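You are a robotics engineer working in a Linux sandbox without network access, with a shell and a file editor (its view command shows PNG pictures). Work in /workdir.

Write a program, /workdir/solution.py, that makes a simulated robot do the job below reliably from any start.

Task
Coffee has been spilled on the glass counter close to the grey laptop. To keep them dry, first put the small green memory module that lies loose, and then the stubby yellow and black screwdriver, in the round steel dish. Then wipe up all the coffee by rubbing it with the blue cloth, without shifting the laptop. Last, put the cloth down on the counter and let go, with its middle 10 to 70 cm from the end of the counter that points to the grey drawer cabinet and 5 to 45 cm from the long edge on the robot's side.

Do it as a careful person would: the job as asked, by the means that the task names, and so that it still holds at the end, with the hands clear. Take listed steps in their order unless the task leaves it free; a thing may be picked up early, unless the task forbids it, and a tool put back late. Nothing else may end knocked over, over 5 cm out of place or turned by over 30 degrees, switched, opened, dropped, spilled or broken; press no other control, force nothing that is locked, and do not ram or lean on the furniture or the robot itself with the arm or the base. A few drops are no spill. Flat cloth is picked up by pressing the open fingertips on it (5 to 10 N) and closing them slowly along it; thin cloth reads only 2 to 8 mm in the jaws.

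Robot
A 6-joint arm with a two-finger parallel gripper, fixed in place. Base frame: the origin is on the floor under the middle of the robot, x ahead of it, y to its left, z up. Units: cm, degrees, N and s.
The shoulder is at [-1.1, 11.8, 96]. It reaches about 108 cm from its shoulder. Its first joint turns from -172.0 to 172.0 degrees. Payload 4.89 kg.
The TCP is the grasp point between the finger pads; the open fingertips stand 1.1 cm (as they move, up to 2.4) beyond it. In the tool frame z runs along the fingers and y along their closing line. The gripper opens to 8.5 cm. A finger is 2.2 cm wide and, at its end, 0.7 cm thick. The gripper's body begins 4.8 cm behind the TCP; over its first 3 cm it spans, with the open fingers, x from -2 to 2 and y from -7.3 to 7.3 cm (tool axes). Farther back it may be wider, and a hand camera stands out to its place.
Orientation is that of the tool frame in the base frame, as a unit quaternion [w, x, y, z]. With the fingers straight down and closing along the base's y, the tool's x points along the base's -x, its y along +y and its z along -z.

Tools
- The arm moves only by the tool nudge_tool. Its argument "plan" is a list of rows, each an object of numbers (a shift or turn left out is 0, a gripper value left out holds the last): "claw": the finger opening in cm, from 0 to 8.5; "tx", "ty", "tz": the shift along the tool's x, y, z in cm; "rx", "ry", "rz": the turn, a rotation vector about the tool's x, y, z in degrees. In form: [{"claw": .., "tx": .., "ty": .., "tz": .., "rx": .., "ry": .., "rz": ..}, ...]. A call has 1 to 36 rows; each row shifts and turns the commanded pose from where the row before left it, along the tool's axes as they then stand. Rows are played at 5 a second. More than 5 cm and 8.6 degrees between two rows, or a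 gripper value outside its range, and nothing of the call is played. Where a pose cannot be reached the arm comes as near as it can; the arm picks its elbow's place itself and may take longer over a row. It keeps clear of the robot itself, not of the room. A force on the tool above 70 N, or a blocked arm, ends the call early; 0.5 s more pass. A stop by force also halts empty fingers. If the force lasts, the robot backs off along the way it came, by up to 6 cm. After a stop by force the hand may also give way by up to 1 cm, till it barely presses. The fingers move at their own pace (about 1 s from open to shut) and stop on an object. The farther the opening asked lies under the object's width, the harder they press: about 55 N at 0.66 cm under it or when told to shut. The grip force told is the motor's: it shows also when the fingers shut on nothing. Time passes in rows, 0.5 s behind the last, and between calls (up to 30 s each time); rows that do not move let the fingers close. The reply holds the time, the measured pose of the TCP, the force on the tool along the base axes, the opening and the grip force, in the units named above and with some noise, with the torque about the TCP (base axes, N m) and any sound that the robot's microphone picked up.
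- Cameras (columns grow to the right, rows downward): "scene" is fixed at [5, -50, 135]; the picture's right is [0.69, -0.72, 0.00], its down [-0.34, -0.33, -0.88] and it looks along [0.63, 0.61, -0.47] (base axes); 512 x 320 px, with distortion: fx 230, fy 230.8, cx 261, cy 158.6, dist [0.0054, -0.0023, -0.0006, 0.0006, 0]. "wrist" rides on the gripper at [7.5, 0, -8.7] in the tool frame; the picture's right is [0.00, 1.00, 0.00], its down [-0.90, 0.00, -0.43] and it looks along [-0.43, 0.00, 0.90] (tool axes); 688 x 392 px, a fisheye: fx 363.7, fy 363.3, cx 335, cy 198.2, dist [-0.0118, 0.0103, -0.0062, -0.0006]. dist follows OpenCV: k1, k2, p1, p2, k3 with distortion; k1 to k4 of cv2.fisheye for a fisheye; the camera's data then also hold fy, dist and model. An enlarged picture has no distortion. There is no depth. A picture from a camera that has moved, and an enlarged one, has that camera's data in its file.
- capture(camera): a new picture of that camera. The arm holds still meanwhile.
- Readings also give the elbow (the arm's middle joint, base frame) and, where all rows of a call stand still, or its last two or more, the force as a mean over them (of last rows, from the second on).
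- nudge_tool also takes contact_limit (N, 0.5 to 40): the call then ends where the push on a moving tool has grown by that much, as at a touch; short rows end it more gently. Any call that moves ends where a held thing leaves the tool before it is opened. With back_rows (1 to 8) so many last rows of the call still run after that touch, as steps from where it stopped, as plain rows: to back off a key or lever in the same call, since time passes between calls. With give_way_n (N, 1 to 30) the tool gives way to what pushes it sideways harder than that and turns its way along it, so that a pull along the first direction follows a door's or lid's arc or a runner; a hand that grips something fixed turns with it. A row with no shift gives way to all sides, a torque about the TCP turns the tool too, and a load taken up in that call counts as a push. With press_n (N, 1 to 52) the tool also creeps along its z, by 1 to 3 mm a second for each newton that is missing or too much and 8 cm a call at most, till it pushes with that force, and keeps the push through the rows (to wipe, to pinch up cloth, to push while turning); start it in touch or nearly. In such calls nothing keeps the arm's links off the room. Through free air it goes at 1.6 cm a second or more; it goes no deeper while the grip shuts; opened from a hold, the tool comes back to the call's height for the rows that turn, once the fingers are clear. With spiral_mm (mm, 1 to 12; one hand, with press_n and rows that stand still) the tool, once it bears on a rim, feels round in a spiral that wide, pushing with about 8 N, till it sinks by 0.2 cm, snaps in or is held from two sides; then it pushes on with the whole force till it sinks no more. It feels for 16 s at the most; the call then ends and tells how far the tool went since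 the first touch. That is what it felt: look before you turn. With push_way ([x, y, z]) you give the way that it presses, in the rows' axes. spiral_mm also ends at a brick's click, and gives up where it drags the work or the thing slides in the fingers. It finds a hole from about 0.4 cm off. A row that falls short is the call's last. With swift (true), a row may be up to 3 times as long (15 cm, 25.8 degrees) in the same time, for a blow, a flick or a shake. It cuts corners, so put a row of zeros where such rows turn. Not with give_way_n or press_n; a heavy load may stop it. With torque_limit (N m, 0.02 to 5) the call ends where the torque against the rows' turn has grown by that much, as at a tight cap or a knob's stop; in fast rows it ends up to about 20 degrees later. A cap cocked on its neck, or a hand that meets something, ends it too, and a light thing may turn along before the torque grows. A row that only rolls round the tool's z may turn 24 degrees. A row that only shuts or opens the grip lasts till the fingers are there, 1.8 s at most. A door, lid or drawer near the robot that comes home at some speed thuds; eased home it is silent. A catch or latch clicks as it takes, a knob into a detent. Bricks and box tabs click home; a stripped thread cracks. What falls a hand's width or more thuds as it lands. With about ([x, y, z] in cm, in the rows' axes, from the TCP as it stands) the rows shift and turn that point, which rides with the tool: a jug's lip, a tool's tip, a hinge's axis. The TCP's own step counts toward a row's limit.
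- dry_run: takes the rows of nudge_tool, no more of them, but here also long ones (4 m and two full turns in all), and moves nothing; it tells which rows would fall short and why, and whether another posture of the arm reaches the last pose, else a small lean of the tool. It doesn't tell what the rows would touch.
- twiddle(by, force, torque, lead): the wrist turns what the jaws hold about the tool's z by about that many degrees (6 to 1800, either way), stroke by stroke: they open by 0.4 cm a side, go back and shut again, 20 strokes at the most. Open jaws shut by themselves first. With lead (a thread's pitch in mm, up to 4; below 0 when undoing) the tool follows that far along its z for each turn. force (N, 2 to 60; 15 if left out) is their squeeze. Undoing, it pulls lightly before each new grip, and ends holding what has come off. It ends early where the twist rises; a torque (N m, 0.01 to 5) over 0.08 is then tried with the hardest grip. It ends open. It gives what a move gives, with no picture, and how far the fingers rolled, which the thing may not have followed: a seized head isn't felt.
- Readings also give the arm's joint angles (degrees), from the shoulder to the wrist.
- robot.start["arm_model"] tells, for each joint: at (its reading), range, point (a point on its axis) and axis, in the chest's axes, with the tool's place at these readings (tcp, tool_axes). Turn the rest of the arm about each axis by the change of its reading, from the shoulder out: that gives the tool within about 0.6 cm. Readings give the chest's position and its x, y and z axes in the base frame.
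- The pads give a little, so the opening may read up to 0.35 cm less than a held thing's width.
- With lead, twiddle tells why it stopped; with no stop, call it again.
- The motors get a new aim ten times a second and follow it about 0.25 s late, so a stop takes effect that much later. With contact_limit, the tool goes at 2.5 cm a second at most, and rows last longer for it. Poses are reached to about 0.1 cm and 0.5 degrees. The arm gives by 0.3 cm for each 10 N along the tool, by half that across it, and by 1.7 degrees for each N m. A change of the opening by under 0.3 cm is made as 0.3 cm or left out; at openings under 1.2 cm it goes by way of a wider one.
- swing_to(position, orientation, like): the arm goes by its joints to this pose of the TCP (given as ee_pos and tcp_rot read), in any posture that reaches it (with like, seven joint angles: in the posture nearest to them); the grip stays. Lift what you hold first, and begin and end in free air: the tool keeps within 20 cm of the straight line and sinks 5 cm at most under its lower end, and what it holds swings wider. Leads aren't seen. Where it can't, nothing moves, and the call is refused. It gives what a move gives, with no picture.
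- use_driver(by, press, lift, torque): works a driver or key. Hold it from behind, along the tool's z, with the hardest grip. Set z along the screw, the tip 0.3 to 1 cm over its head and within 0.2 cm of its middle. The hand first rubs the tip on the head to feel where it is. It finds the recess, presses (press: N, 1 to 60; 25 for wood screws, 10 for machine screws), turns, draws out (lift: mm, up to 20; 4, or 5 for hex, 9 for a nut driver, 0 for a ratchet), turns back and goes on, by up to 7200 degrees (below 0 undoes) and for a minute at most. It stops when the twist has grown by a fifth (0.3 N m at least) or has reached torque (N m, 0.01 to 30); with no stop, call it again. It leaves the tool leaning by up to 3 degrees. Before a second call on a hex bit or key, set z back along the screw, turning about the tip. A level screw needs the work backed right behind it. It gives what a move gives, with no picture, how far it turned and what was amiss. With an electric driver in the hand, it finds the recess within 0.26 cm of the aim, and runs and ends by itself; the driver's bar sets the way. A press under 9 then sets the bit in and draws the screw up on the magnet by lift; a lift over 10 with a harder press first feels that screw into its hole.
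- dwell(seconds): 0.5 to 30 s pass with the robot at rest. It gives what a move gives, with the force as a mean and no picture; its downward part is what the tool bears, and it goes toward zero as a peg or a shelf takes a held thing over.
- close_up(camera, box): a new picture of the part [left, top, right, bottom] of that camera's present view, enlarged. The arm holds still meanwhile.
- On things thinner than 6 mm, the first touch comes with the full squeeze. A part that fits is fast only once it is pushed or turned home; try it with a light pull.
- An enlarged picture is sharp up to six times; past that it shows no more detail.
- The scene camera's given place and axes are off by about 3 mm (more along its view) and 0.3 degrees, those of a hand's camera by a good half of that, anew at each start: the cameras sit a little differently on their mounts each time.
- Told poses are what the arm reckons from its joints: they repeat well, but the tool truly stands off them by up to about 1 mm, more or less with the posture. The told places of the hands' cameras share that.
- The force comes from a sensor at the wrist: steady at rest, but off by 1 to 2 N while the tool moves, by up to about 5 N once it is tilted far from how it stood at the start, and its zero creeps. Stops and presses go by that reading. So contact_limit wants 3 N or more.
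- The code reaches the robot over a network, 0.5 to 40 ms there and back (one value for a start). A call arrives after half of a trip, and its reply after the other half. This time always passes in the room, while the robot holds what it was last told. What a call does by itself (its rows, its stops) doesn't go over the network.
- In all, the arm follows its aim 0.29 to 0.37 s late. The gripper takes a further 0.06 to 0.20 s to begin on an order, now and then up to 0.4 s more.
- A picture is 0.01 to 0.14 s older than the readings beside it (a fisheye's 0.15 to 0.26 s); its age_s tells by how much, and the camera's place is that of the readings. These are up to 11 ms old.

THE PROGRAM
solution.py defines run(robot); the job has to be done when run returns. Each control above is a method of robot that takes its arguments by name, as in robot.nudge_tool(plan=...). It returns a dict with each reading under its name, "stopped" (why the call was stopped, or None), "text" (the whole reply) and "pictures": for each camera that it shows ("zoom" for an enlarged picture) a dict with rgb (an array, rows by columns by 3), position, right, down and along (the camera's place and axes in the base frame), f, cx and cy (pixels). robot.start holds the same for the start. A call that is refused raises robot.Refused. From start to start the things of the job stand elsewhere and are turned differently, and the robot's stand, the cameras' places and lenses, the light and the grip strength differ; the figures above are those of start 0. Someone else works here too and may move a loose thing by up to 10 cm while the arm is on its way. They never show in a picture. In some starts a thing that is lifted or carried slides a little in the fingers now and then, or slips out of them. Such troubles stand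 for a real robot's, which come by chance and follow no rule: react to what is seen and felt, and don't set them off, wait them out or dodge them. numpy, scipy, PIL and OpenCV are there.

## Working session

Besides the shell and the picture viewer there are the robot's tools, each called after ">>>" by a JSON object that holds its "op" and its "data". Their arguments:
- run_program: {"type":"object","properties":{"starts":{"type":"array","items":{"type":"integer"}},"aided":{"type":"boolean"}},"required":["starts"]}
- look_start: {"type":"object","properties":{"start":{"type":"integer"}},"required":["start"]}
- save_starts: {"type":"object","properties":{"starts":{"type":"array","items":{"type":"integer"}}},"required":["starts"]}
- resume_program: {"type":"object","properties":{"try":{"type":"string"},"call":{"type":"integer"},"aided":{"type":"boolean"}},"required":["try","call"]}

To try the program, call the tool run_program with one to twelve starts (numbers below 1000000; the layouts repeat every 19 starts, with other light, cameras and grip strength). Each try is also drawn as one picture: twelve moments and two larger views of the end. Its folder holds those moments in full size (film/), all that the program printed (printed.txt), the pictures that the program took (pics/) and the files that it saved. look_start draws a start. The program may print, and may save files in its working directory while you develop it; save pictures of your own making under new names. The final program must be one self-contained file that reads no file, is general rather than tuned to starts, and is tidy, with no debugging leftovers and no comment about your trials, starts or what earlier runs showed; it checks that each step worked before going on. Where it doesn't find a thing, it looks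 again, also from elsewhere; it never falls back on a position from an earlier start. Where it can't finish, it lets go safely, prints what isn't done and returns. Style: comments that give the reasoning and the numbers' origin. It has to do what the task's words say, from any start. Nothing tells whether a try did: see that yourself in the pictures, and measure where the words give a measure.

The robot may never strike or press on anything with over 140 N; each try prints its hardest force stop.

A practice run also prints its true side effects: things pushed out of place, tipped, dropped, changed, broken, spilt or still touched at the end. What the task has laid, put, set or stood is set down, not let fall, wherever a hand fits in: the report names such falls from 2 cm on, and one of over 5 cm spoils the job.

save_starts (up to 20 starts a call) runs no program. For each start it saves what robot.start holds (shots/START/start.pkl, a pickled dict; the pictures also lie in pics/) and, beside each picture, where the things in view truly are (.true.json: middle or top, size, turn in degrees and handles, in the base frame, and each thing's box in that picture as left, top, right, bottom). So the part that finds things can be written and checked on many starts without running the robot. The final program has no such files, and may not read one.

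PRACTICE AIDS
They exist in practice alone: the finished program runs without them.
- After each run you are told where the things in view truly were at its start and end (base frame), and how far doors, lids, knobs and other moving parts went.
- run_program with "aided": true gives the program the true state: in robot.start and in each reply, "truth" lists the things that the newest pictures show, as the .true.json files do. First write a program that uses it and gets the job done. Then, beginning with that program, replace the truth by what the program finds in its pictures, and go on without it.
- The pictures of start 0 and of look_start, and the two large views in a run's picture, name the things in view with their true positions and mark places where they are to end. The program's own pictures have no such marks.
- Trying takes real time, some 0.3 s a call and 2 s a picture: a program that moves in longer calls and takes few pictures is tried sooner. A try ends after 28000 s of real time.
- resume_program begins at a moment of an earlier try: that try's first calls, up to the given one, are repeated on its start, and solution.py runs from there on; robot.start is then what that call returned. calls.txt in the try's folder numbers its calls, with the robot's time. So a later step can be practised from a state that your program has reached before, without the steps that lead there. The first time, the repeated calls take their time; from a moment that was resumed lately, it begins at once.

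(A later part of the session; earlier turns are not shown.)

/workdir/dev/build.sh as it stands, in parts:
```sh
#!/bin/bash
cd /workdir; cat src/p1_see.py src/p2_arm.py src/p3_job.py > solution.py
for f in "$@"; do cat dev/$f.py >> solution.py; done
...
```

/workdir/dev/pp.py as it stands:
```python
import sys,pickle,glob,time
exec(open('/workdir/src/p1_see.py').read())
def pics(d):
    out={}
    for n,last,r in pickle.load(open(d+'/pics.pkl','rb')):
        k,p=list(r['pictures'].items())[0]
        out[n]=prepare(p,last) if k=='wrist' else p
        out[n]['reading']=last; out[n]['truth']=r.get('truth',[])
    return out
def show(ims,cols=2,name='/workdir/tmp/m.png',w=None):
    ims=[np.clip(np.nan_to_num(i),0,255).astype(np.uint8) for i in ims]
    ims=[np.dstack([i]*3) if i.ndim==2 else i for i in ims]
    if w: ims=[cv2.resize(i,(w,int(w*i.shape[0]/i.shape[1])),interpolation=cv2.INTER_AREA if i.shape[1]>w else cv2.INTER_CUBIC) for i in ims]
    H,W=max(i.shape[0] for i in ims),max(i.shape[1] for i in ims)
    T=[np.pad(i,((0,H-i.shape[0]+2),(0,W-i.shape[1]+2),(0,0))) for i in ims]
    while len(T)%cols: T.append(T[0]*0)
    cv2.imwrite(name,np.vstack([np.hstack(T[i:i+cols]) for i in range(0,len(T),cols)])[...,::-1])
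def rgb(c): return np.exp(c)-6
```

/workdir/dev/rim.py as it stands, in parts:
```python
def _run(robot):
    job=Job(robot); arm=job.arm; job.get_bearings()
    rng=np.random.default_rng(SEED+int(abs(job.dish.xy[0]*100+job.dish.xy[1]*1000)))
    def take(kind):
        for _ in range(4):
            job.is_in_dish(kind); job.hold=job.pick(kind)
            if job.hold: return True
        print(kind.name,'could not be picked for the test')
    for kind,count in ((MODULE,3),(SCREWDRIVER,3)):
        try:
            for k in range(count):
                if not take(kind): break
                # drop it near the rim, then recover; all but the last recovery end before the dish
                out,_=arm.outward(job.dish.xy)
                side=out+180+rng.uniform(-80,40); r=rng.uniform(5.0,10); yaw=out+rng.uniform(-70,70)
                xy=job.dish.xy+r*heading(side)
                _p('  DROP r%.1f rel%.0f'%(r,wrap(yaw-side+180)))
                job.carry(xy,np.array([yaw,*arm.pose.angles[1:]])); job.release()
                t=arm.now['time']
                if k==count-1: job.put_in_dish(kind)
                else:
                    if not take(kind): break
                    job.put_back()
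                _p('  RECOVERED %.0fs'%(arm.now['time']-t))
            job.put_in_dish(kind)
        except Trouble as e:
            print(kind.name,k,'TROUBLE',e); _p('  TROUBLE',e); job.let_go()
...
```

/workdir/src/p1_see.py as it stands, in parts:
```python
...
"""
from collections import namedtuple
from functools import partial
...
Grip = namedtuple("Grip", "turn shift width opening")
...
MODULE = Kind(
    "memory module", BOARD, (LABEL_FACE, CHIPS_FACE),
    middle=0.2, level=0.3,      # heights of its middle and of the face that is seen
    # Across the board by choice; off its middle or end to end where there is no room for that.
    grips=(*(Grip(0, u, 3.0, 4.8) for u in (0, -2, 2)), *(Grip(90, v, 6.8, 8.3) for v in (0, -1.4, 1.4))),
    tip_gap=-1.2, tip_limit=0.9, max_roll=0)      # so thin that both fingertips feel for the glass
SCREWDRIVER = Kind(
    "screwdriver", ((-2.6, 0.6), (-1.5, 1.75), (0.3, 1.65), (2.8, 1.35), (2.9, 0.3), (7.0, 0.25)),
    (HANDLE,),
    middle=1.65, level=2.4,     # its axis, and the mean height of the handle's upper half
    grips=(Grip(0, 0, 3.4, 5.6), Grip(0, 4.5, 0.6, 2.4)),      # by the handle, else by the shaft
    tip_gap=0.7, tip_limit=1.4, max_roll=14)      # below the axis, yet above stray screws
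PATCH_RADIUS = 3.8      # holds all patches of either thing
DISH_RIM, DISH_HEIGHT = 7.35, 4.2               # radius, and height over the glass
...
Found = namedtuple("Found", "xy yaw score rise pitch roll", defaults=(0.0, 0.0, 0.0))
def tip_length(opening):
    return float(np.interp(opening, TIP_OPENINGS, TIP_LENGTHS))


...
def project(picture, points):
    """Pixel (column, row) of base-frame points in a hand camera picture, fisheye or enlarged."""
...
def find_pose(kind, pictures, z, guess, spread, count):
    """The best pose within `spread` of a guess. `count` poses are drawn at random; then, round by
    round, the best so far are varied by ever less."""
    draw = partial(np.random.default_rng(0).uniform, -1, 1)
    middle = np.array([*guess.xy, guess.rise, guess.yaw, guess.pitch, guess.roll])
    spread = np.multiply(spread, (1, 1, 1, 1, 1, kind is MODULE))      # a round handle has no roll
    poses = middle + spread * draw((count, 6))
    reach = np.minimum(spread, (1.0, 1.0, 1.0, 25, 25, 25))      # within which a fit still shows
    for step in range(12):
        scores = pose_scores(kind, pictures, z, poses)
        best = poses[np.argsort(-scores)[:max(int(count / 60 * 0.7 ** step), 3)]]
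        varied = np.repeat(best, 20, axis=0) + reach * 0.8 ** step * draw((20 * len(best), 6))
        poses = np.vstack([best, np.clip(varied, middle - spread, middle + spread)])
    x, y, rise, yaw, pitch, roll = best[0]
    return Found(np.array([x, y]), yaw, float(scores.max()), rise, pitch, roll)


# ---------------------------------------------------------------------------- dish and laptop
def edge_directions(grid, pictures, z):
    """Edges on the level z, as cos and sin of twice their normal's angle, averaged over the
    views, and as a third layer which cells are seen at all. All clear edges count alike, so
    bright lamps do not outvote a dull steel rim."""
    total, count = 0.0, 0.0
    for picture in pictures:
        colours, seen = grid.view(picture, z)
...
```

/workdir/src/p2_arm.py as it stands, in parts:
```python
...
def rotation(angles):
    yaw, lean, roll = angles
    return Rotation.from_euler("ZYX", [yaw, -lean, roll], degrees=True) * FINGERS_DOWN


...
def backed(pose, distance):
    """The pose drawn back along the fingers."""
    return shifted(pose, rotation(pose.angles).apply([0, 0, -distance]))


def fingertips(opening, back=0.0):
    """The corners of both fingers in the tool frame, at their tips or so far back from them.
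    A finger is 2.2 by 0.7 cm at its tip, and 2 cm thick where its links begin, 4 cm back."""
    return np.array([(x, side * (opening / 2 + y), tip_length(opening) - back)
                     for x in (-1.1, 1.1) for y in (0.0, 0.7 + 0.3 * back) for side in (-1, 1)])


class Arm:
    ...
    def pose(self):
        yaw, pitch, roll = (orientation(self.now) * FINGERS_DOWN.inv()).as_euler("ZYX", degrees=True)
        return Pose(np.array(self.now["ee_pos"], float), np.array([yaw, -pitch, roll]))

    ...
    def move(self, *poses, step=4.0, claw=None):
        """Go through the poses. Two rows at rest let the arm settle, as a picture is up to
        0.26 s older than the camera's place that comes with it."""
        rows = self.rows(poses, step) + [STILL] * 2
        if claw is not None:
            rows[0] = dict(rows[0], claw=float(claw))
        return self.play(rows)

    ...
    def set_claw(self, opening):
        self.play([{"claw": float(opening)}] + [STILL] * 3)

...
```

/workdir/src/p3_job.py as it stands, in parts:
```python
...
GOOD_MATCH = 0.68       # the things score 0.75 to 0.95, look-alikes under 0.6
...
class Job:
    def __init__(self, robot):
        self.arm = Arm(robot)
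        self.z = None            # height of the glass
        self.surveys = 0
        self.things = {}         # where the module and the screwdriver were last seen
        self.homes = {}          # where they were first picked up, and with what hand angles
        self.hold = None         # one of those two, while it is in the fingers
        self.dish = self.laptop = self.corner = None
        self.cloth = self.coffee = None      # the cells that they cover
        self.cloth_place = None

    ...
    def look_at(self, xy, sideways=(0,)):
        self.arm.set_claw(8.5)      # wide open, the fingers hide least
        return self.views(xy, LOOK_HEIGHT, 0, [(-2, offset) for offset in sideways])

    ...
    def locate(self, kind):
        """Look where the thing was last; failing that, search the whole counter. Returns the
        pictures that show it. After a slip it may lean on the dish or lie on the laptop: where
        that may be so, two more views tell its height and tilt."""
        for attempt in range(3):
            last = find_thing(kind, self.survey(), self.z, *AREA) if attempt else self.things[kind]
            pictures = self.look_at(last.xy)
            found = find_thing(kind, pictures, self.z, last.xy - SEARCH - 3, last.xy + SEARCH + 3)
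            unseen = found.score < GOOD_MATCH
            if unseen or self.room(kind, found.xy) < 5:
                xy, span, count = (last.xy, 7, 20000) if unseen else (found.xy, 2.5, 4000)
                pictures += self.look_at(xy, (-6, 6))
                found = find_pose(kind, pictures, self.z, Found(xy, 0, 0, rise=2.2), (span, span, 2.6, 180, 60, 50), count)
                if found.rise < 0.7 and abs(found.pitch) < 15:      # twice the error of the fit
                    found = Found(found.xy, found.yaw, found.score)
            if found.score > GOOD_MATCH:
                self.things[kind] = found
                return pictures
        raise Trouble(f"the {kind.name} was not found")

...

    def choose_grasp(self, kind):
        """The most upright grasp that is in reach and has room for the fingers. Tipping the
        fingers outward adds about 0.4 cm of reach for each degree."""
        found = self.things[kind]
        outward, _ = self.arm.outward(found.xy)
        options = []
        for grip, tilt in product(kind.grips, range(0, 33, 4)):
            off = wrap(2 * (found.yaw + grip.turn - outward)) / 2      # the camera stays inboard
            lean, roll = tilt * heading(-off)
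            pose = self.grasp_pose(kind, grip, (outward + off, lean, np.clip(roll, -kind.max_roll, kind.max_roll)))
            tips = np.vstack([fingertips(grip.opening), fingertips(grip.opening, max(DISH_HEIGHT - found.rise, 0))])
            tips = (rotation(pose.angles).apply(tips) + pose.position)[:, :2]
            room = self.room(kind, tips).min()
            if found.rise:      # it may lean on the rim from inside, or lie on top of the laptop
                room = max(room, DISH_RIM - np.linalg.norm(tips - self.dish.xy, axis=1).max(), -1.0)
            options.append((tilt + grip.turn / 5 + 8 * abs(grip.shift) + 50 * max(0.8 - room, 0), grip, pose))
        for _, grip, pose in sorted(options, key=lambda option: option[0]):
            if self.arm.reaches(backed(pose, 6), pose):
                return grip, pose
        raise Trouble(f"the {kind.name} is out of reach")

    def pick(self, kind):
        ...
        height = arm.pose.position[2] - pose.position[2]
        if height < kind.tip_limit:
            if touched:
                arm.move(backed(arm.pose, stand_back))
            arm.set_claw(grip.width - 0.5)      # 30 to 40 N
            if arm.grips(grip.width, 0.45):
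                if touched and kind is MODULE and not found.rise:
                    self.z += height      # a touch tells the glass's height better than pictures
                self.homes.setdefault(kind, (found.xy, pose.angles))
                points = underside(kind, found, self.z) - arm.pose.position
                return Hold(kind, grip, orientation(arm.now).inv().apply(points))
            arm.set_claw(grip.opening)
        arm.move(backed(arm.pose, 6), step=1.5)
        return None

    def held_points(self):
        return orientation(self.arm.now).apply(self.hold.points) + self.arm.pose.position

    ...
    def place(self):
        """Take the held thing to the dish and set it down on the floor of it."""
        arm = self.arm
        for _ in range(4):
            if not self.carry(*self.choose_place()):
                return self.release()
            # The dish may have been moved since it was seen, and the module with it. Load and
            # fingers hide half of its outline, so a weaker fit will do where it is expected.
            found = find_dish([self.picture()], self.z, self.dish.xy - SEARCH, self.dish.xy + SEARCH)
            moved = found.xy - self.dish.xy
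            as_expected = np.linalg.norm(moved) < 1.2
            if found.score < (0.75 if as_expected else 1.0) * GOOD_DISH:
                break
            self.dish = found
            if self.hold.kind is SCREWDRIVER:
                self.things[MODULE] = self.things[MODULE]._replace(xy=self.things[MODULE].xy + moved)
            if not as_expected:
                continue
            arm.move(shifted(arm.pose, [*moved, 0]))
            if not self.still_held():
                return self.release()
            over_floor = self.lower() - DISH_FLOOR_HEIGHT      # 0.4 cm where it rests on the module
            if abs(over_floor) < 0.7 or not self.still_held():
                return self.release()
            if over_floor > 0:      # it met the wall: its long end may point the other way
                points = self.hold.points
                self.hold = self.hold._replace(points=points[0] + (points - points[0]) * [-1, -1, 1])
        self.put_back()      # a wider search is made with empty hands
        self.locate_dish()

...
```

```bash
cd /workdir; cat > dev/t20.py <<'E'
exec(open('/workdir/dev/pp.py').read())
P=pics('/workdir/runs/022_start2')
ps=[P[n] for n in (124,127,129)]
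ims=[]
for p in ps:
    c=project(p,[73,-23.6,83.2]).astype(int); ims.append(cv2.resize(np.pad(p['rgb'],((100,100),(100,100),(0,0)))[c[1]:c[1]+200,c[0]:c[0]+200],None,fx=2,fy=2))
for xy,span,count,sp in (((73.4,-23.27),7,20000,(60,50)),((73.4,-23.27),7,20000,(75,60)),((74.15,-23.87),2.5,4000,(60,50)),((74.15,-23.87),2.5,4000,(75,60)),((74.15,-23.87),2.5,8000,(75,60))):
    t=time.time(); print(span,count,sp,find_pose(MODULE,ps,80.0,Found(np.array(xy),0,0,rise=2.2),(span,span,2.6,180,*sp),count),round(time.time()-t,1))
P=pics('/workdir/runs/022_start16')
L=open('/workdir/runs/022_start16/log.txt').read().split('DROP')[1]
import re
ns=[int(x) for x in re.findall(r'#(\d+) picture',L)[:3]]
ps=[P[n] for n in ns]
for p in ps:
    c=project(p,[78.5,1.8,81.5]).astype(int); ims.append(cv2.resize(np.pad(p['rgb'],((100,100),(100,100),(0,0)))[c[1]:c[1]+200,c[0]:c[0]+200],None,fx=2,fy=2))
for roll in (-90,90):
  for yaw in (5,185):
    print(find_pose(MODULE,ps,80.0,Found(np.array([78.5,1.8]),yaw,0,rise=1.3,roll=roll),(1,1,0.5,20,10,10),2000))
show(ims,3)
E
python3 dev/t20.py
```

```text
7 20000 (60, 50) Found(xy=array([ 73.00919641, -23.73960078]), yaw=np.float64(-0.12925410122668435), score=0.8065043580195743, rise=np.float64(2.96842561310773), pitch=np.float64(-60.0), roll=np.float64(-14.704137243535587)) 6.0
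7 20000 (75, 60) Found(xy=array([ 73.03051008, -23.46112805]), yaw=np.float64(-180.0), score=0.8744722673457032, rise=np.float64(3.105911887000067), pitch=np.float64(62.205214338003614), roll=np.float64(16.78867573110699)) 6.1
2.5 4000 (60, 50) Found(xy=array([ 73.04305161, -23.47459162]), yaw=np.float64(179.7479964782204), score=0.833792001741651, rise=np.float64(3.034111305767205), pitch=np.float64(60.0), roll=np.float64(17.4930486370235)) 1.0
2.5 4000 (75, 60) Found(xy=array([ 73.02573263, -23.45235787]), yaw=np.float64(-180.0), score=0.8772277243027006, rise=np.float64(3.1105720678881146), pitch=np.float64(63.294701000976865), roll=np.float64(15.031332237467023)) 0.9
2.5 8000 (75, 60) Found(xy=array([ 73.05591282, -23.48023042]), yaw=np.float64(-180.0), score=0.8710326241419613, rise=np.float64(3.0016696896547646), pitch=np.float64(63.794967088153285), roll=np.float64(14.4381648781739)) 2.1
Found(xy=array([77.5,  0.8]), yaw=np.float64(23.731781093060004), score=0.21287679805208928, rise=np.float64(1.161245618122202), pitch=np.float64(-10.0), roll=np.float64(-80.0))
Found(xy=array([77.5       ,  0.86576311]), yaw=np.float64(205.0), score=0.22088671182436273, rise=np.float64(1.0550061867320732), pitch=np.float64(9.966413941440013), roll=np.float64(-100.0))
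Found(xy=array([78.56640602,  2.06884613]), yaw=np.float64(5.648900675767982), score=0.2921856322222636, rise=np.float64(1.1926515905563897), pitch=np.float64(-0.19956138183131056), roll=np.float64(90.1993396165476))
Found(xy=array([78.53554348,  1.85878838]), yaw=np.float64(185.81941285317868), score=0.29093115437111616, rise=np.float64(1.218182001711721), pitch=np.float64(-0.13338895782345594), roll=np.float64(88.84246380276045))
```

View /workdir/tmp/m.png

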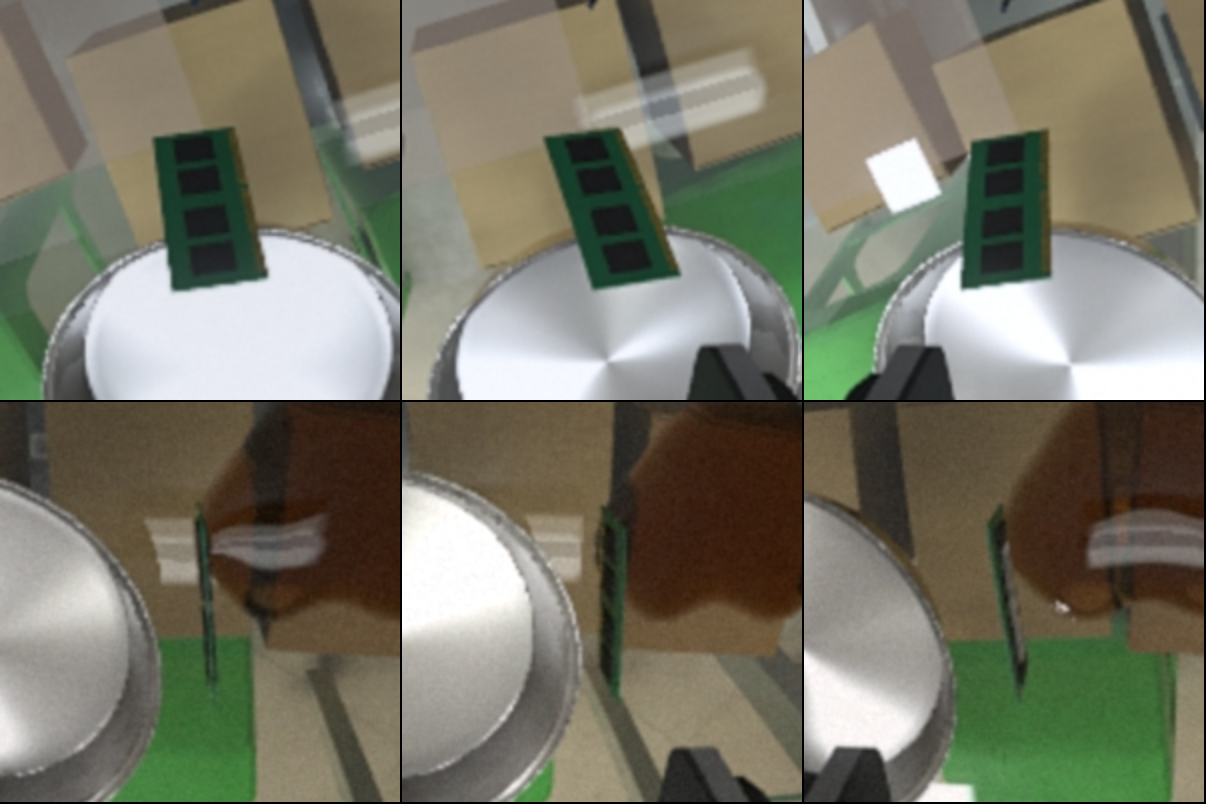

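```bash
cd /workdir; cp -r src src_v3; python3 - <<'E'
import re
p='src/p1_see.py'; s=open(p).read()
s=s.replace("""    grips=(Grip(0, 0, 3.4, 5.6), Grip(0, 4.5, 0.6, 2.4)),      # by the handle, else by the shaft
""","""    # Across the handle by choice; else by the shaft, or from butt to shoulder beside the shaft.
    grips=(Grip(0, 0, 3.4, 5.6), Grip(0, 4.5, 0.6, 2.4), *(Grip(90, v, 5.3, 7.2) for v in (-1.7, 1.7))),
""")
s=s.replace("from collections import namedtuple","from collections import Counter, namedtuple")
open(p,'w').write(s)
p='src/p3_job.py'; s=open(p).read()
s=s.replace("""        self.hold = None         # one of those two, while it is in the fingers
""","""        self.hold = None         # one of those two, while it is in the fingers
        self.blocked = Counter()      # how often each grip has failed since the last that held
""")
s=s.replace("""            unseen = found.score < GOOD_MATCH
            if unseen or self.room(kind, found.xy) < 5:
                xy, span, count = (last.xy, 7, 20000) if unseen else (found.xy, 2.5, 4000)
                pictures += self.look_at(xy, (-6, 6))
                found = find_pose(kind, pictures, self.z, Found(xy, 0, 0, rise=2.2), (span, span, 2.6, 180, 60, 50), count)
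                if found.rise < 0.7 and abs(found.pitch) < 15:      # twice the error of the fit
                    found = Found(found.xy, found.yaw, found.score)
""","""            if found.score < GOOD_MATCH or self.room(kind, found.xy) < 5:
                pictures += self.look_at(last.xy if found.score < GOOD_MATCH else found.xy, (-6, 6))
                found = find_leaning(kind, pictures, self.z, found.xy, 2.5)
                if found.score < GOOD_MATCH:
                    found = find_leaning(kind, pictures, self.z, last.xy, 7.0)
""")
s=s.replace("""            tips = np.vstack([fingertips(grip.opening), fingertips(grip.opening, max(DISH_HEIGHT - found.rise, 0))])
            tips = (rotation(pose.angles).apply(tips) + pose.position)[:, :2]
            room = self.room(kind, tips).min()
            if found.rise:      # it may lean on the rim from inside, or lie on top of the laptop
                room = max(room, DISH_RIM - np.linalg.norm(tips - self.dish.xy, axis=1).max(), -1.0)
            options.append((tilt + grip.turn / 5 + 8 * abs(grip.shift) + 50 * max(0.8 - room, 0), grip, pose))
""","""            cost = tilt + grip.turn / 5 + 8 * abs(grip.shift) + 60 * self.blocked[grip]
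            options.append((cost + 50 * max(0.8 - self.finger_room(kind, grip, pose), 0), grip, pose))
""")
s=s.replace("""    def choose_grasp(self, kind):
""","""    def finger_room(self, kind, grip, pose):
        \"\"\"The room round the open fingers, from their tips up to the height of the rim.\"\"\"
        depth = self.z + DISH_HEIGHT - (pose.position[2] - tip_length(grip.opening) + max(kind.tip_gap, 0))
        if depth < 0:
            return np.inf
        corners = np.vstack([fingertips(grip.opening), fingertips(grip.opening, depth)])
        corners = (rotation(pose.angles).apply(corners) + pose.position)[:, :2]
        room = self.room(kind, corners).min()
        if self.things[kind].rise:      # it may lean on the rim from inside, or lie on the laptop
            room = max(room, DISH_RIM - np.linalg.norm(corners - self.dish.xy, axis=1).max(), -1.0)
        return room

    def choose_grasp(self, kind):
""")
s=s.replace("""                self.homes.setdefault(kind, (found.xy, pose.angles))
""","""                self.homes.setdefault(kind, (found.xy, pose.angles))
                self.blocked.clear()
""")
s=s.replace("""            arm.set_claw(grip.opening)
        arm.move(backed(arm.pose, 6), step=1.5)
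        return None
""","""            arm.set_claw(grip.opening)
        else:
            self.blocked[grip] += 1
        arm.move(backed(arm.pose, 6), step=1.5)
        return None
""")
s=s.replace("# how often each grip has failed since the last that held","# how often each grip met an obstacle, since one last held")
open(p,'w').write(s)
p='src/p1_see.py'; s=open(p).read()
s=s.replace("""    return Found(np.array([x, y]), yaw, float(scores.max()), rise, pitch, roll)
""","""    return Found(np.array([x, y]), yaw, float(scores.max()), rise, pitch, roll)


def find_leaning(kind, pictures, z, xy, span):
    \"\"\"Search round xy for a thing in any pose, from flat on the glass to on top of the rim.\"\"\"
    found = find_pose(kind, pictures, z, Found(xy, 0.0, 0.0, rise=2.2), (span, span, 2.6, 200, 75, 60),
                      int(3000 * span))
    flat = found.rise < 0.7 and abs(found.pitch) < 15      # twice the error of the fit
    return Found(found.xy, found.yaw, found.score) if flat else found
""")
open(p,'w').write(s)
s=open('dev/rim.py').read()
s=s.replace("SEED=1","SEED=2").replace("for _ in range(4):","for _ in range(7):").replace("r=rng.uniform(5.0,10)","r=rng.uniform(5.0,8.7)")
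s=s.replace("((MODULE,3),(SCREWDRIVER,3))","((MODULE,2),(SCREWDRIVER,4))")
open('dev/rim.py','w').write(s)
E
grep -n "blocked" src/p3_job.py; dev/build.sh hooks rim; cat dev/rimlog.py
```

```text
41:        self.blocked = Counter()      # how often each grip met an obstacle, since one last held
209:            cost = tilt + grip.turn / 5 + 8 * abs(grip.shift) + 60 * self.blocked[grip]
242:                self.blocked.clear()
247:            self.blocked[grip] += 1
import sys,re
for d in sys.argv[1:]:
    print('=====',d); out=[]; 
    for l in open(d+'/log.txt'):
        l=l.strip().replace('memory module','M').replace('screwdriver','S').replace('Found','').replace(' -> ','=')
        if l.startswith('TRUE'):
            if 'cloth' not in l: out.append('['+re.sub(r'TRUE ?|y module|\[|\]|,|el parts ','',l).strip()+']')
        elif l.startswith('DROP'): out.append('\n'+l)
        elif l.startswith(('find_pose','lastlook','RECOV','TROUBLE','LOWER','PICK','PUT_BACK')): out.append(l.replace('find_pose ','pose').replace('lastlook','ll'))
        elif l.startswith('CHOOSE_GRASP'): out.append('G'+re.search(r'\(\(([^)]*)\)',l)[1][:7])
        elif l.startswith('IS_IN_DISH') and 'True' in l: out.append('IN')
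        elif 'left the tool' in l: out.append('SLIP')
    t=' '.join(out)
    for line in t.split('\n'): print(line[:700])
```

>>> {"op": "run_program", "data": {"starts": [1,2,5,9,16,18], "aided": true}}

```text
start 1: the program ran to its end; ended at 599 s after 320 calls; force stops 0; side effects: screw dish was pushed out of place; picture: runs/023_start1/film.png
truly, at the start (base frame, cm): eight gigabyte memory module middle [82.9, 24.2, 80.2], turned 6.0 degrees; steel parts dish middle [88.7, -23.6, 82.1], turned -157.0 degrees; stubby screwdriver middle [54.0, 27.9, 81.6], turned -132.0 degrees; cleaning cloth middle [69.2, 48.8, 80.1], its own corners [[57.4, 59.5, 80.1], [58.4, 37.7, 80.2], [80.4, 38.6, 80.1], [79.4, 60.3, 80.2]], 100% lying open; left counter top top [70.0, 51.0, 80.0], turned -90.0 degrees
truly, at the end (base frame, cm): eight gigabyte memory module middle [92.9, -18.0, 81.6], turned 165.0 degrees; steel parts dish middle [91.8, -20.7, 82.1], turned 170.0 degrees; stubby screwdriver middle [91.7, -21.3, 83.0], turned 161.0 degrees; cleaning cloth middle [69.2, 48.8, 80.1], its own corners [[57.4, 59.5, 80.1], [58.4, 37.7, 80.2], [80.4, 38.6, 80.1], [79.4, 60.3, 80.2]], 100% lying open; left counter top top [70.0, 51.0, 80.0], turned -90.0 degrees; laptop screw middle [74.7, -21.9, 80.2], turned -30.0 degrees; rear left corner screw middle [65.0, -9.9, 82.2], turned -82.0 degrees; rear middle screw middle [63.5, -21.7, 82.2], turned -69.0 degrees; adapter box middle [78.3, -12.6, 65.5], turned -89.0 degrees; adapter box middle [79.8, -24.5, 65.5], turned -92.0 degrees; base cover middle [55.3, -27.3, 82.7], turned -85.0 degrees; adapter box middle [78.9, -0.2, 65.5], turned -87.0 degrees; disc tray middle [108.0, -45.6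, 80.5], slid to 0.0 (shut 0.0, open 11.5); laptop lid middle [55.3, -27.3, 80.5], turned to -0.0 degrees (shut 0.0, open 135.0); laptop middle [55.4, -27.3, 81.6], turned -85.0 degrees; optical drive middle [110.6, -45.0, 80.5], turned -90.0 degrees
truly, parts that move: laptop lid turns from 0 (shut) to 135 (open) degrees: -0 at the start, -0 to -0 on the way, -0 at the end; disc tray slides from 0 (shut) to 115 (open) mm: 0 at the start, 0 to 0 on the way, 0 at the end; eject key slides from 0 (shut) to 1 (open) mm: -0 at the start, -0 to -0 on the way, -0 at the end; kitchen scale tare button slides from 0 (shut) to 2 (open) mm: -0 at the start, -0 to -0 on the way, -0 at the end

start 2: the program ran to its end; ended at 682 s after 411 calls; force stops 0; side effects: none; picture: runs/023_start2/film.png
truly, at the start (base frame, cm): eight gigabyte memory module middle [54.8, 29.8, 80.2], turned 124.0 degrees; steel parts dish middle [80.9, -25.0, 82.1], turned 176.0 degrees; stubby screwdriver middle [66.2, 27.8, 81.6], turned -70.0 degrees; cleaning cloth middle [64.2, 48.8, 80.1], its own corners [[52.4, 59.4, 80.1], [53.4, 37.7, 80.2], [75.4, 38.6, 80.1], [74.4, 60.3, 80.2]], 100% lying open; left counter top top [65.0, 51.0, 80.0], turned -90.0 degrees; service cover middle [42.7, -26.3, 82.7], turned -85.0 degrees; base cover middle [50.3, -27.3, 82.7], turned -85.0 degrees; laptop middle [50.4, -27.3, 81.6], turned -85.0 degrees; laptop lid middle [50.3, -27.3, 80.5], turned to -0.0 degrees (shut 0.0, open 135.0); tester screwdriver middle [53.7, -51.9, 80.9], turned -177.0 degrees
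truly, at the end (base frame, cm): eight gigabyte memory module middle [82.5, -23.8, 81.6], turned 174.0 degrees; steel parts dish middle [81.4, -25.8, 82.1], turned 179.0 degrees; stubby screwdriver middle [78.2, -21.6, 84.4], turned 156.0 degrees; cleaning cloth middle [64.2, 48.8, 80.1], its own corners [[52.4, 59.4, 80.1], [53.4, 37.7, 80.2], [75.4, 38.6, 80.1], [74.4, 60.3, 80.2]], 100% lying open; left counter top top [65.0, 51.0, 80.0], turned -90.0 degrees; rear left corner screw middle [60.0, -10.0, 82.2], turned -82.0 degrees; rear middle screw middle [58.5, -21.7, 82.2], turned -69.0 degrees; adapter box middle [73.3, -12.6, 65.5], turned -89.0 degrees; base cover middle [50.3, -27.3, 82.7], turned -85.0 degrees; adapter box middle [74.8, -24.5, 65.5], turned -92.0 degrees; adapter box middle [73.9, -0.2, 65.5], turned -88.0 degrees; laptop lid middle [50.3, -27.3, 80.5], turned to -0.0 degrees (shut 0.0, open 135.0); laptop middle [50.4, -27.3, 81.6], turned -85.0 degrees; disc tray middle [103.0, -45.7, 80.5], slid to 0.0 (shut 0.0, open 11.5); adapter box middle [70.0, -38.0, 64.0], turned -87.0 degrees; optical drive middle [105.6, -45.0, 80.5], turned -90.0 degrees
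truly, parts that move: laptop lid turns from 0 (shut) to 135 (open) degrees: -0 at the start, -0 to -0 on the way, -0 at the end; spray bottle trigger turns from 0 (shut) to 20 (open) degrees: -0 at the start, -0 to -0 on the way, -0 at the end; kitchen scale tare button slides from 0 (shut) to 2 (open) mm: -0 at the start, -0 to -0 on the way, -0 at the end; disc tray slides from 0 (shut) to 115 (open) mm: 0 at the start, 0 to 0 on the way, 0 at the end; eject key slides from 0 (shut) to 1 (open) mm: -0 at the start, -0 to -0 on the way, -0 at the end
screwdriver could not be picked for the test
screwdriver 0 TROUBLE the screwdriver did not stay in the fingers or in the dish

start 5: the program ran to its end; ended at 470 s after 250 calls; force stops 0; side effects: none; picture: runs/023_start5/film.png
truly, at the start (base frame, cm): eight gigabyte memory module middle [65.3, 30.1, 80.2], turned 43.0 degrees; steel parts dish middle [87.3, -12.1, 82.1], turned -37.0 degrees; stubby screwdriver middle [52.9, 32.5, 81.6], turned -104.0 degrees; cleaning cloth middle [69.2, 53.8, 80.1], its own corners [[57.4, 64.4, 80.1], [58.4, 42.7, 80.2], [80.4, 43.6, 80.1], [79.4, 65.3, 80.2]], 100% lying open; left counter top top [70.0, 56.0, 80.0], turned -90.0 degrees
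truly, at the end (base frame, cm): eight gigabyte memory module middle [87.8, -9.2, 81.6], turned -8.0 degrees; steel parts dish middle [87.3, -12.1, 82.1], turned -36.0 degrees; stubby screwdriver middle [87.1, -13.4, 83.0], turned 172.0 degrees; cleaning cloth middle [69.2, 53.8, 80.1], its own corners [[57.4, 64.4, 80.1], [58.4, 42.7, 80.2], [80.4, 43.6, 80.1], [79.4, 65.3, 80.2]], 100% lying open; left counter top top [70.0, 56.0, 80.0], turned -90.0 degrees; laptop screw middle [74.7, -16.9, 80.2], turned -30.0 degrees; rear left corner screw middle [65.0, -5.0, 82.2], turned -82.0 degrees; rear middle screw middle [63.5, -16.7, 82.2], turned -69.0 degrees; adapter box middle [78.3, -7.6, 65.5], turned -89.0 degrees; adapter box middle [79.8, -19.5, 65.5], turned -92.0 degrees; adapter box middle [78.9, 4.8, 65.5], turned -88.0 degrees; base cover middle [55.3, -22.3, 82.7], turned -85.0 degrees; laptop lid middle [55.3, -22.3, 80.5], turned to -0.0 degrees (shut 0.0, open 135.0); adapter box middle [79.9, 16.8, 65.5], turned -93.0 degrees; laptop middle [55.4, -22.3, 81.6], turned -85.0 degrees; disc tray middle [108.0, -40.7, 80.5], slid to 0.0 (shut 0.0, open 11.5)
truly, parts that move: laptop lid turns from 0 (shut) to 135 (open) degrees: -0 at the start, -0 to -0 on the way, -0 at the end; kitchen scale tare button slides from 0 (shut) to 2 (open) mm: -0 at the start, -0 to -0 on the way, -0 at the end; eject key slides from 0 (shut) to 1 (open) mm: -0 at the start, -0 to -0 on the way, -0 at the end; disc tray slides from 0 (shut) to 115 (open) mm: 0 at the start, 0 to 0 on the way, 0 at the end

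start 9: the program ran to its end; ended at 521 s after 281 calls; force stops 0; side effects: none; picture: runs/023_start9/film.png
truly, at the start (base frame, cm): eight gigabyte memory module middle [66.0, 11.5, 80.2], turned -169.0 degrees; steel parts dish middle [80.5, -21.7, 82.1], turned -79.0 degrees; stubby screwdriver middle [52.3, 12.2, 81.6], turned 24.0 degrees; cleaning cloth middle [64.2, 43.8, 80.1], its own corners [[52.4, 54.4, 80.1], [53.4, 32.7, 80.2], [75.4, 33.6, 80.1], [74.4, 55.3, 80.2]], 100% lying open; left counter top top [65.0, 46.0, 80.0], turned -90.0 degrees
truly, at the end (base frame, cm): eight gigabyte memory module middle [79.8, -24.8, 81.6], turned 166.0 degrees; steel parts dish middle [80.6, -21.8, 82.1], turned -77.0 degrees; stubby screwdriver middle [81.1, -20.8, 82.4], turned 165.0 degrees; laptop screw middle [69.7, -26.9, 80.2], turned -30.0 degrees; rear left corner screw middle [60.0, -15.0, 82.2], turned -82.0 degrees; adapter box middle [73.3, -17.6, 65.5], turned -89.0 degrees; adapter box middle [73.9, -5.2, 65.5], turned -88.0 degrees; adapter box middle [74.8, -29.5, 65.5], turned -92.0 degrees; base cover middle [50.3, -32.3, 82.7], turned -85.0 degrees; adapter box middle [74.9, 6.8, 65.5], turned -93.0 degrees; laptop lid middle [50.3, -32.3, 80.5], turned to -0.0 degrees (shut 0.0, open 135.0); laptop middle [50.4, -32.3, 81.6], turned -85.0 degrees; disc tray middle [103.0, -50.7, 80.5], slid to 0.0 (shut 0.0, open 11.5); drive case box middle [55.7, -15.7, 62.5], turned -89.0 degrees; optical drive middle [105.5, -50.0, 80.5], turned -90.0 degrees
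truly, parts that move: spray bottle trigger turns from 0 (shut) to 20 (open) degrees: -0 at the start, -0 to -0 on the way, -0 at the end; kitchen scale tare button slides from 0 (shut) to 2 (open) mm: -0 at the start, -0 to -0 on the way, -0 at the end; laptop lid turns from 0 (shut) to 135 (open) degrees: -0 at the start, -0 to -0 on the way, -0 at the end; disc tray slides from 0 (shut) to 115 (open) mm: 0 at the start, 0 to 0 on the way, 0 at the end; eject key slides from 0 (shut) to 1 (open) mm: -0 at the start, -0 to -0 on the way, -0 at the end

start 16: the program ran to its end; ended at 475 s after 262 calls; force stops 0; side effects: none; picture: runs/023_start16/film.png
truly, at the start (base frame, cm): eight gigabyte memory module middle [86.1, 39.6, 80.2], turned 147.0 degrees; steel parts dish middle [80.4, -7.3, 82.1], turned -180.0 degrees; stubby screwdriver middle [63.8, 17.9, 81.6], turned 110.0 degrees; cleaning cloth middle [69.2, 48.8, 80.1], its own corners [[57.4, 59.5, 80.1], [58.4, 37.7, 80.2], [80.4, 38.6, 80.1], [79.4, 60.3, 80.2]], 100% lying open; left counter top top [70.0, 51.0, 80.0], turned -90.0 degrees; service cover middle [47.7, -26.3, 82.7], turned -85.0 degrees; base cover middle [55.3, -27.3, 82.7], turned -85.0 degrees; laptop middle [55.4, -27.3, 81.6], turned -85.0 degrees; laptop lid middle [55.3, -27.3, 80.5], turned to -0.0 degrees (shut 0.0, open 135.0)
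truly, at the end (base frame, cm): eight gigabyte memory module middle [80.1, -9.8, 81.6], turned 174.0 degrees; steel parts dish middle [80.4, -7.3, 82.1], turned -180.0 degrees; stubby screwdriver middle [81.2, -6.0, 83.0], turned -20.0 degrees; cleaning cloth middle [69.2, 48.8, 80.1], its own corners [[57.4, 59.5, 80.1], [58.4, 37.7, 80.2], [80.4, 38.6, 80.1], [79.4, 60.3, 80.2]], 100% lying open; left counter top top [70.0, 51.0, 80.0], turned -90.0 degrees; rear left corner screw middle [65.0, -9.9, 82.2], turned -82.0 degrees; laptop screw middle [53.1, -7.2, 80.3], turned -55.0 degrees; adapter box middle [78.9, -0.2, 65.5], turned -87.0 degrees; adapter box middle [79.9, 11.8, 65.5], turned -93.0 degrees; adapter box middle [78.3, -12.6, 65.5], turned -89.0 degrees; base cover middle [55.3, -27.3, 82.7], turned -85.0 degrees; hub box middle [61.6, 2.8, 62.7], turned -95.0 degrees; adapter box middle [78.0, 24.0, 65.5], turned -88.0 degrees; laptop lid middle [55.3, -27.3, 80.5], turned to -0.0 degrees (shut 0.0, open 135.0); drive case box middle [60.7, -10.7, 62.5], turned -89.0 degrees; adapter box middle [79.8, -24.5, 65.5], turned -92.0 degrees
truly, parts that move: laptop lid turns from 0 (shut) to 135 (open) degrees: -0 at the start, -0 to -0 on the way, -0 at the end; spray bottle trigger turns from 0 (shut) to 20 (open) degrees: -0 at the start, -0 to -0 on the way, -0 at the end; kitchen scale tare button slides from 0 (shut) to 2 (open) mm: -0 at the start, -0 to -0 on the way, -0 at the end

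start 18: the program ran to its end; ended at 595 s after 315 calls; force stops 0; side effects: none; picture: runs/023_start18/film.png
truly, at the start (base frame, cm): eight gigabyte memory module middle [61.6, 12.3, 80.2], turned -99.0 degrees; steel parts dish middle [86.8, -4.4, 82.1], turned 179.0 degrees; stubby screwdriver middle [47.1, 14.6, 81.6], turned -143.0 degrees; cleaning cloth middle [64.2, 43.8, 80.1], its own corners [[52.4, 54.5, 80.1], [53.4, 32.7, 80.2], [75.4, 33.6, 80.1], [74.4, 55.3, 80.2]], 100% lying open; left counter top top [65.0, 46.0, 80.0], turned -90.0 degrees
truly, at the end (base frame, cm): eight gigabyte memory module middle [87.5, -1.9, 81.6], turned -6.0 degrees; steel parts dish middle [86.8, -4.4, 82.1], turned 179.0 degrees; stubby screwdriver middle [86.3, -5.5, 83.0], turned 169.0 degrees; cleaning cloth middle [64.2, 43.8, 80.1], its own corners [[52.4, 54.5, 80.1], [53.4, 32.7, 80.2], [75.4, 33.6, 80.1], [74.4, 55.3, 80.2]], 100% lying open; left counter top top [65.0, 46.0, 80.0], turned -90.0 degrees; rear left corner screw middle [60.0, -14.9, 82.2], turned -82.0 degrees; adapter box middle [74.9, 6.8, 65.5], turned -93.0 degrees; adapter box middle [73.9, -5.2, 65.5], turned -87.0 degrees; laptop screw middle [69.7, -26.9, 80.2], turned -30.0 degrees; adapter box middle [73.3, -17.6, 65.5], turned -89.0 degrees; adapter box middle [73.0, 19.0, 65.5], turned -88.0 degrees
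truly, parts that move: laptop lid turns from 0 (shut) to 135 (open) degrees: -0 at the start, -0 to -0 on the way, -0 at the end; spray bottle trigger turns from 0 (shut) to 20 (open) degrees: -0 at the start, -0 to -0 on the way, -0 at the end; kitchen scale tare button slides from 0 (shut) to 2 (open) mm: -0 at the start, -0 to -0 on the way, -0 at the end
```

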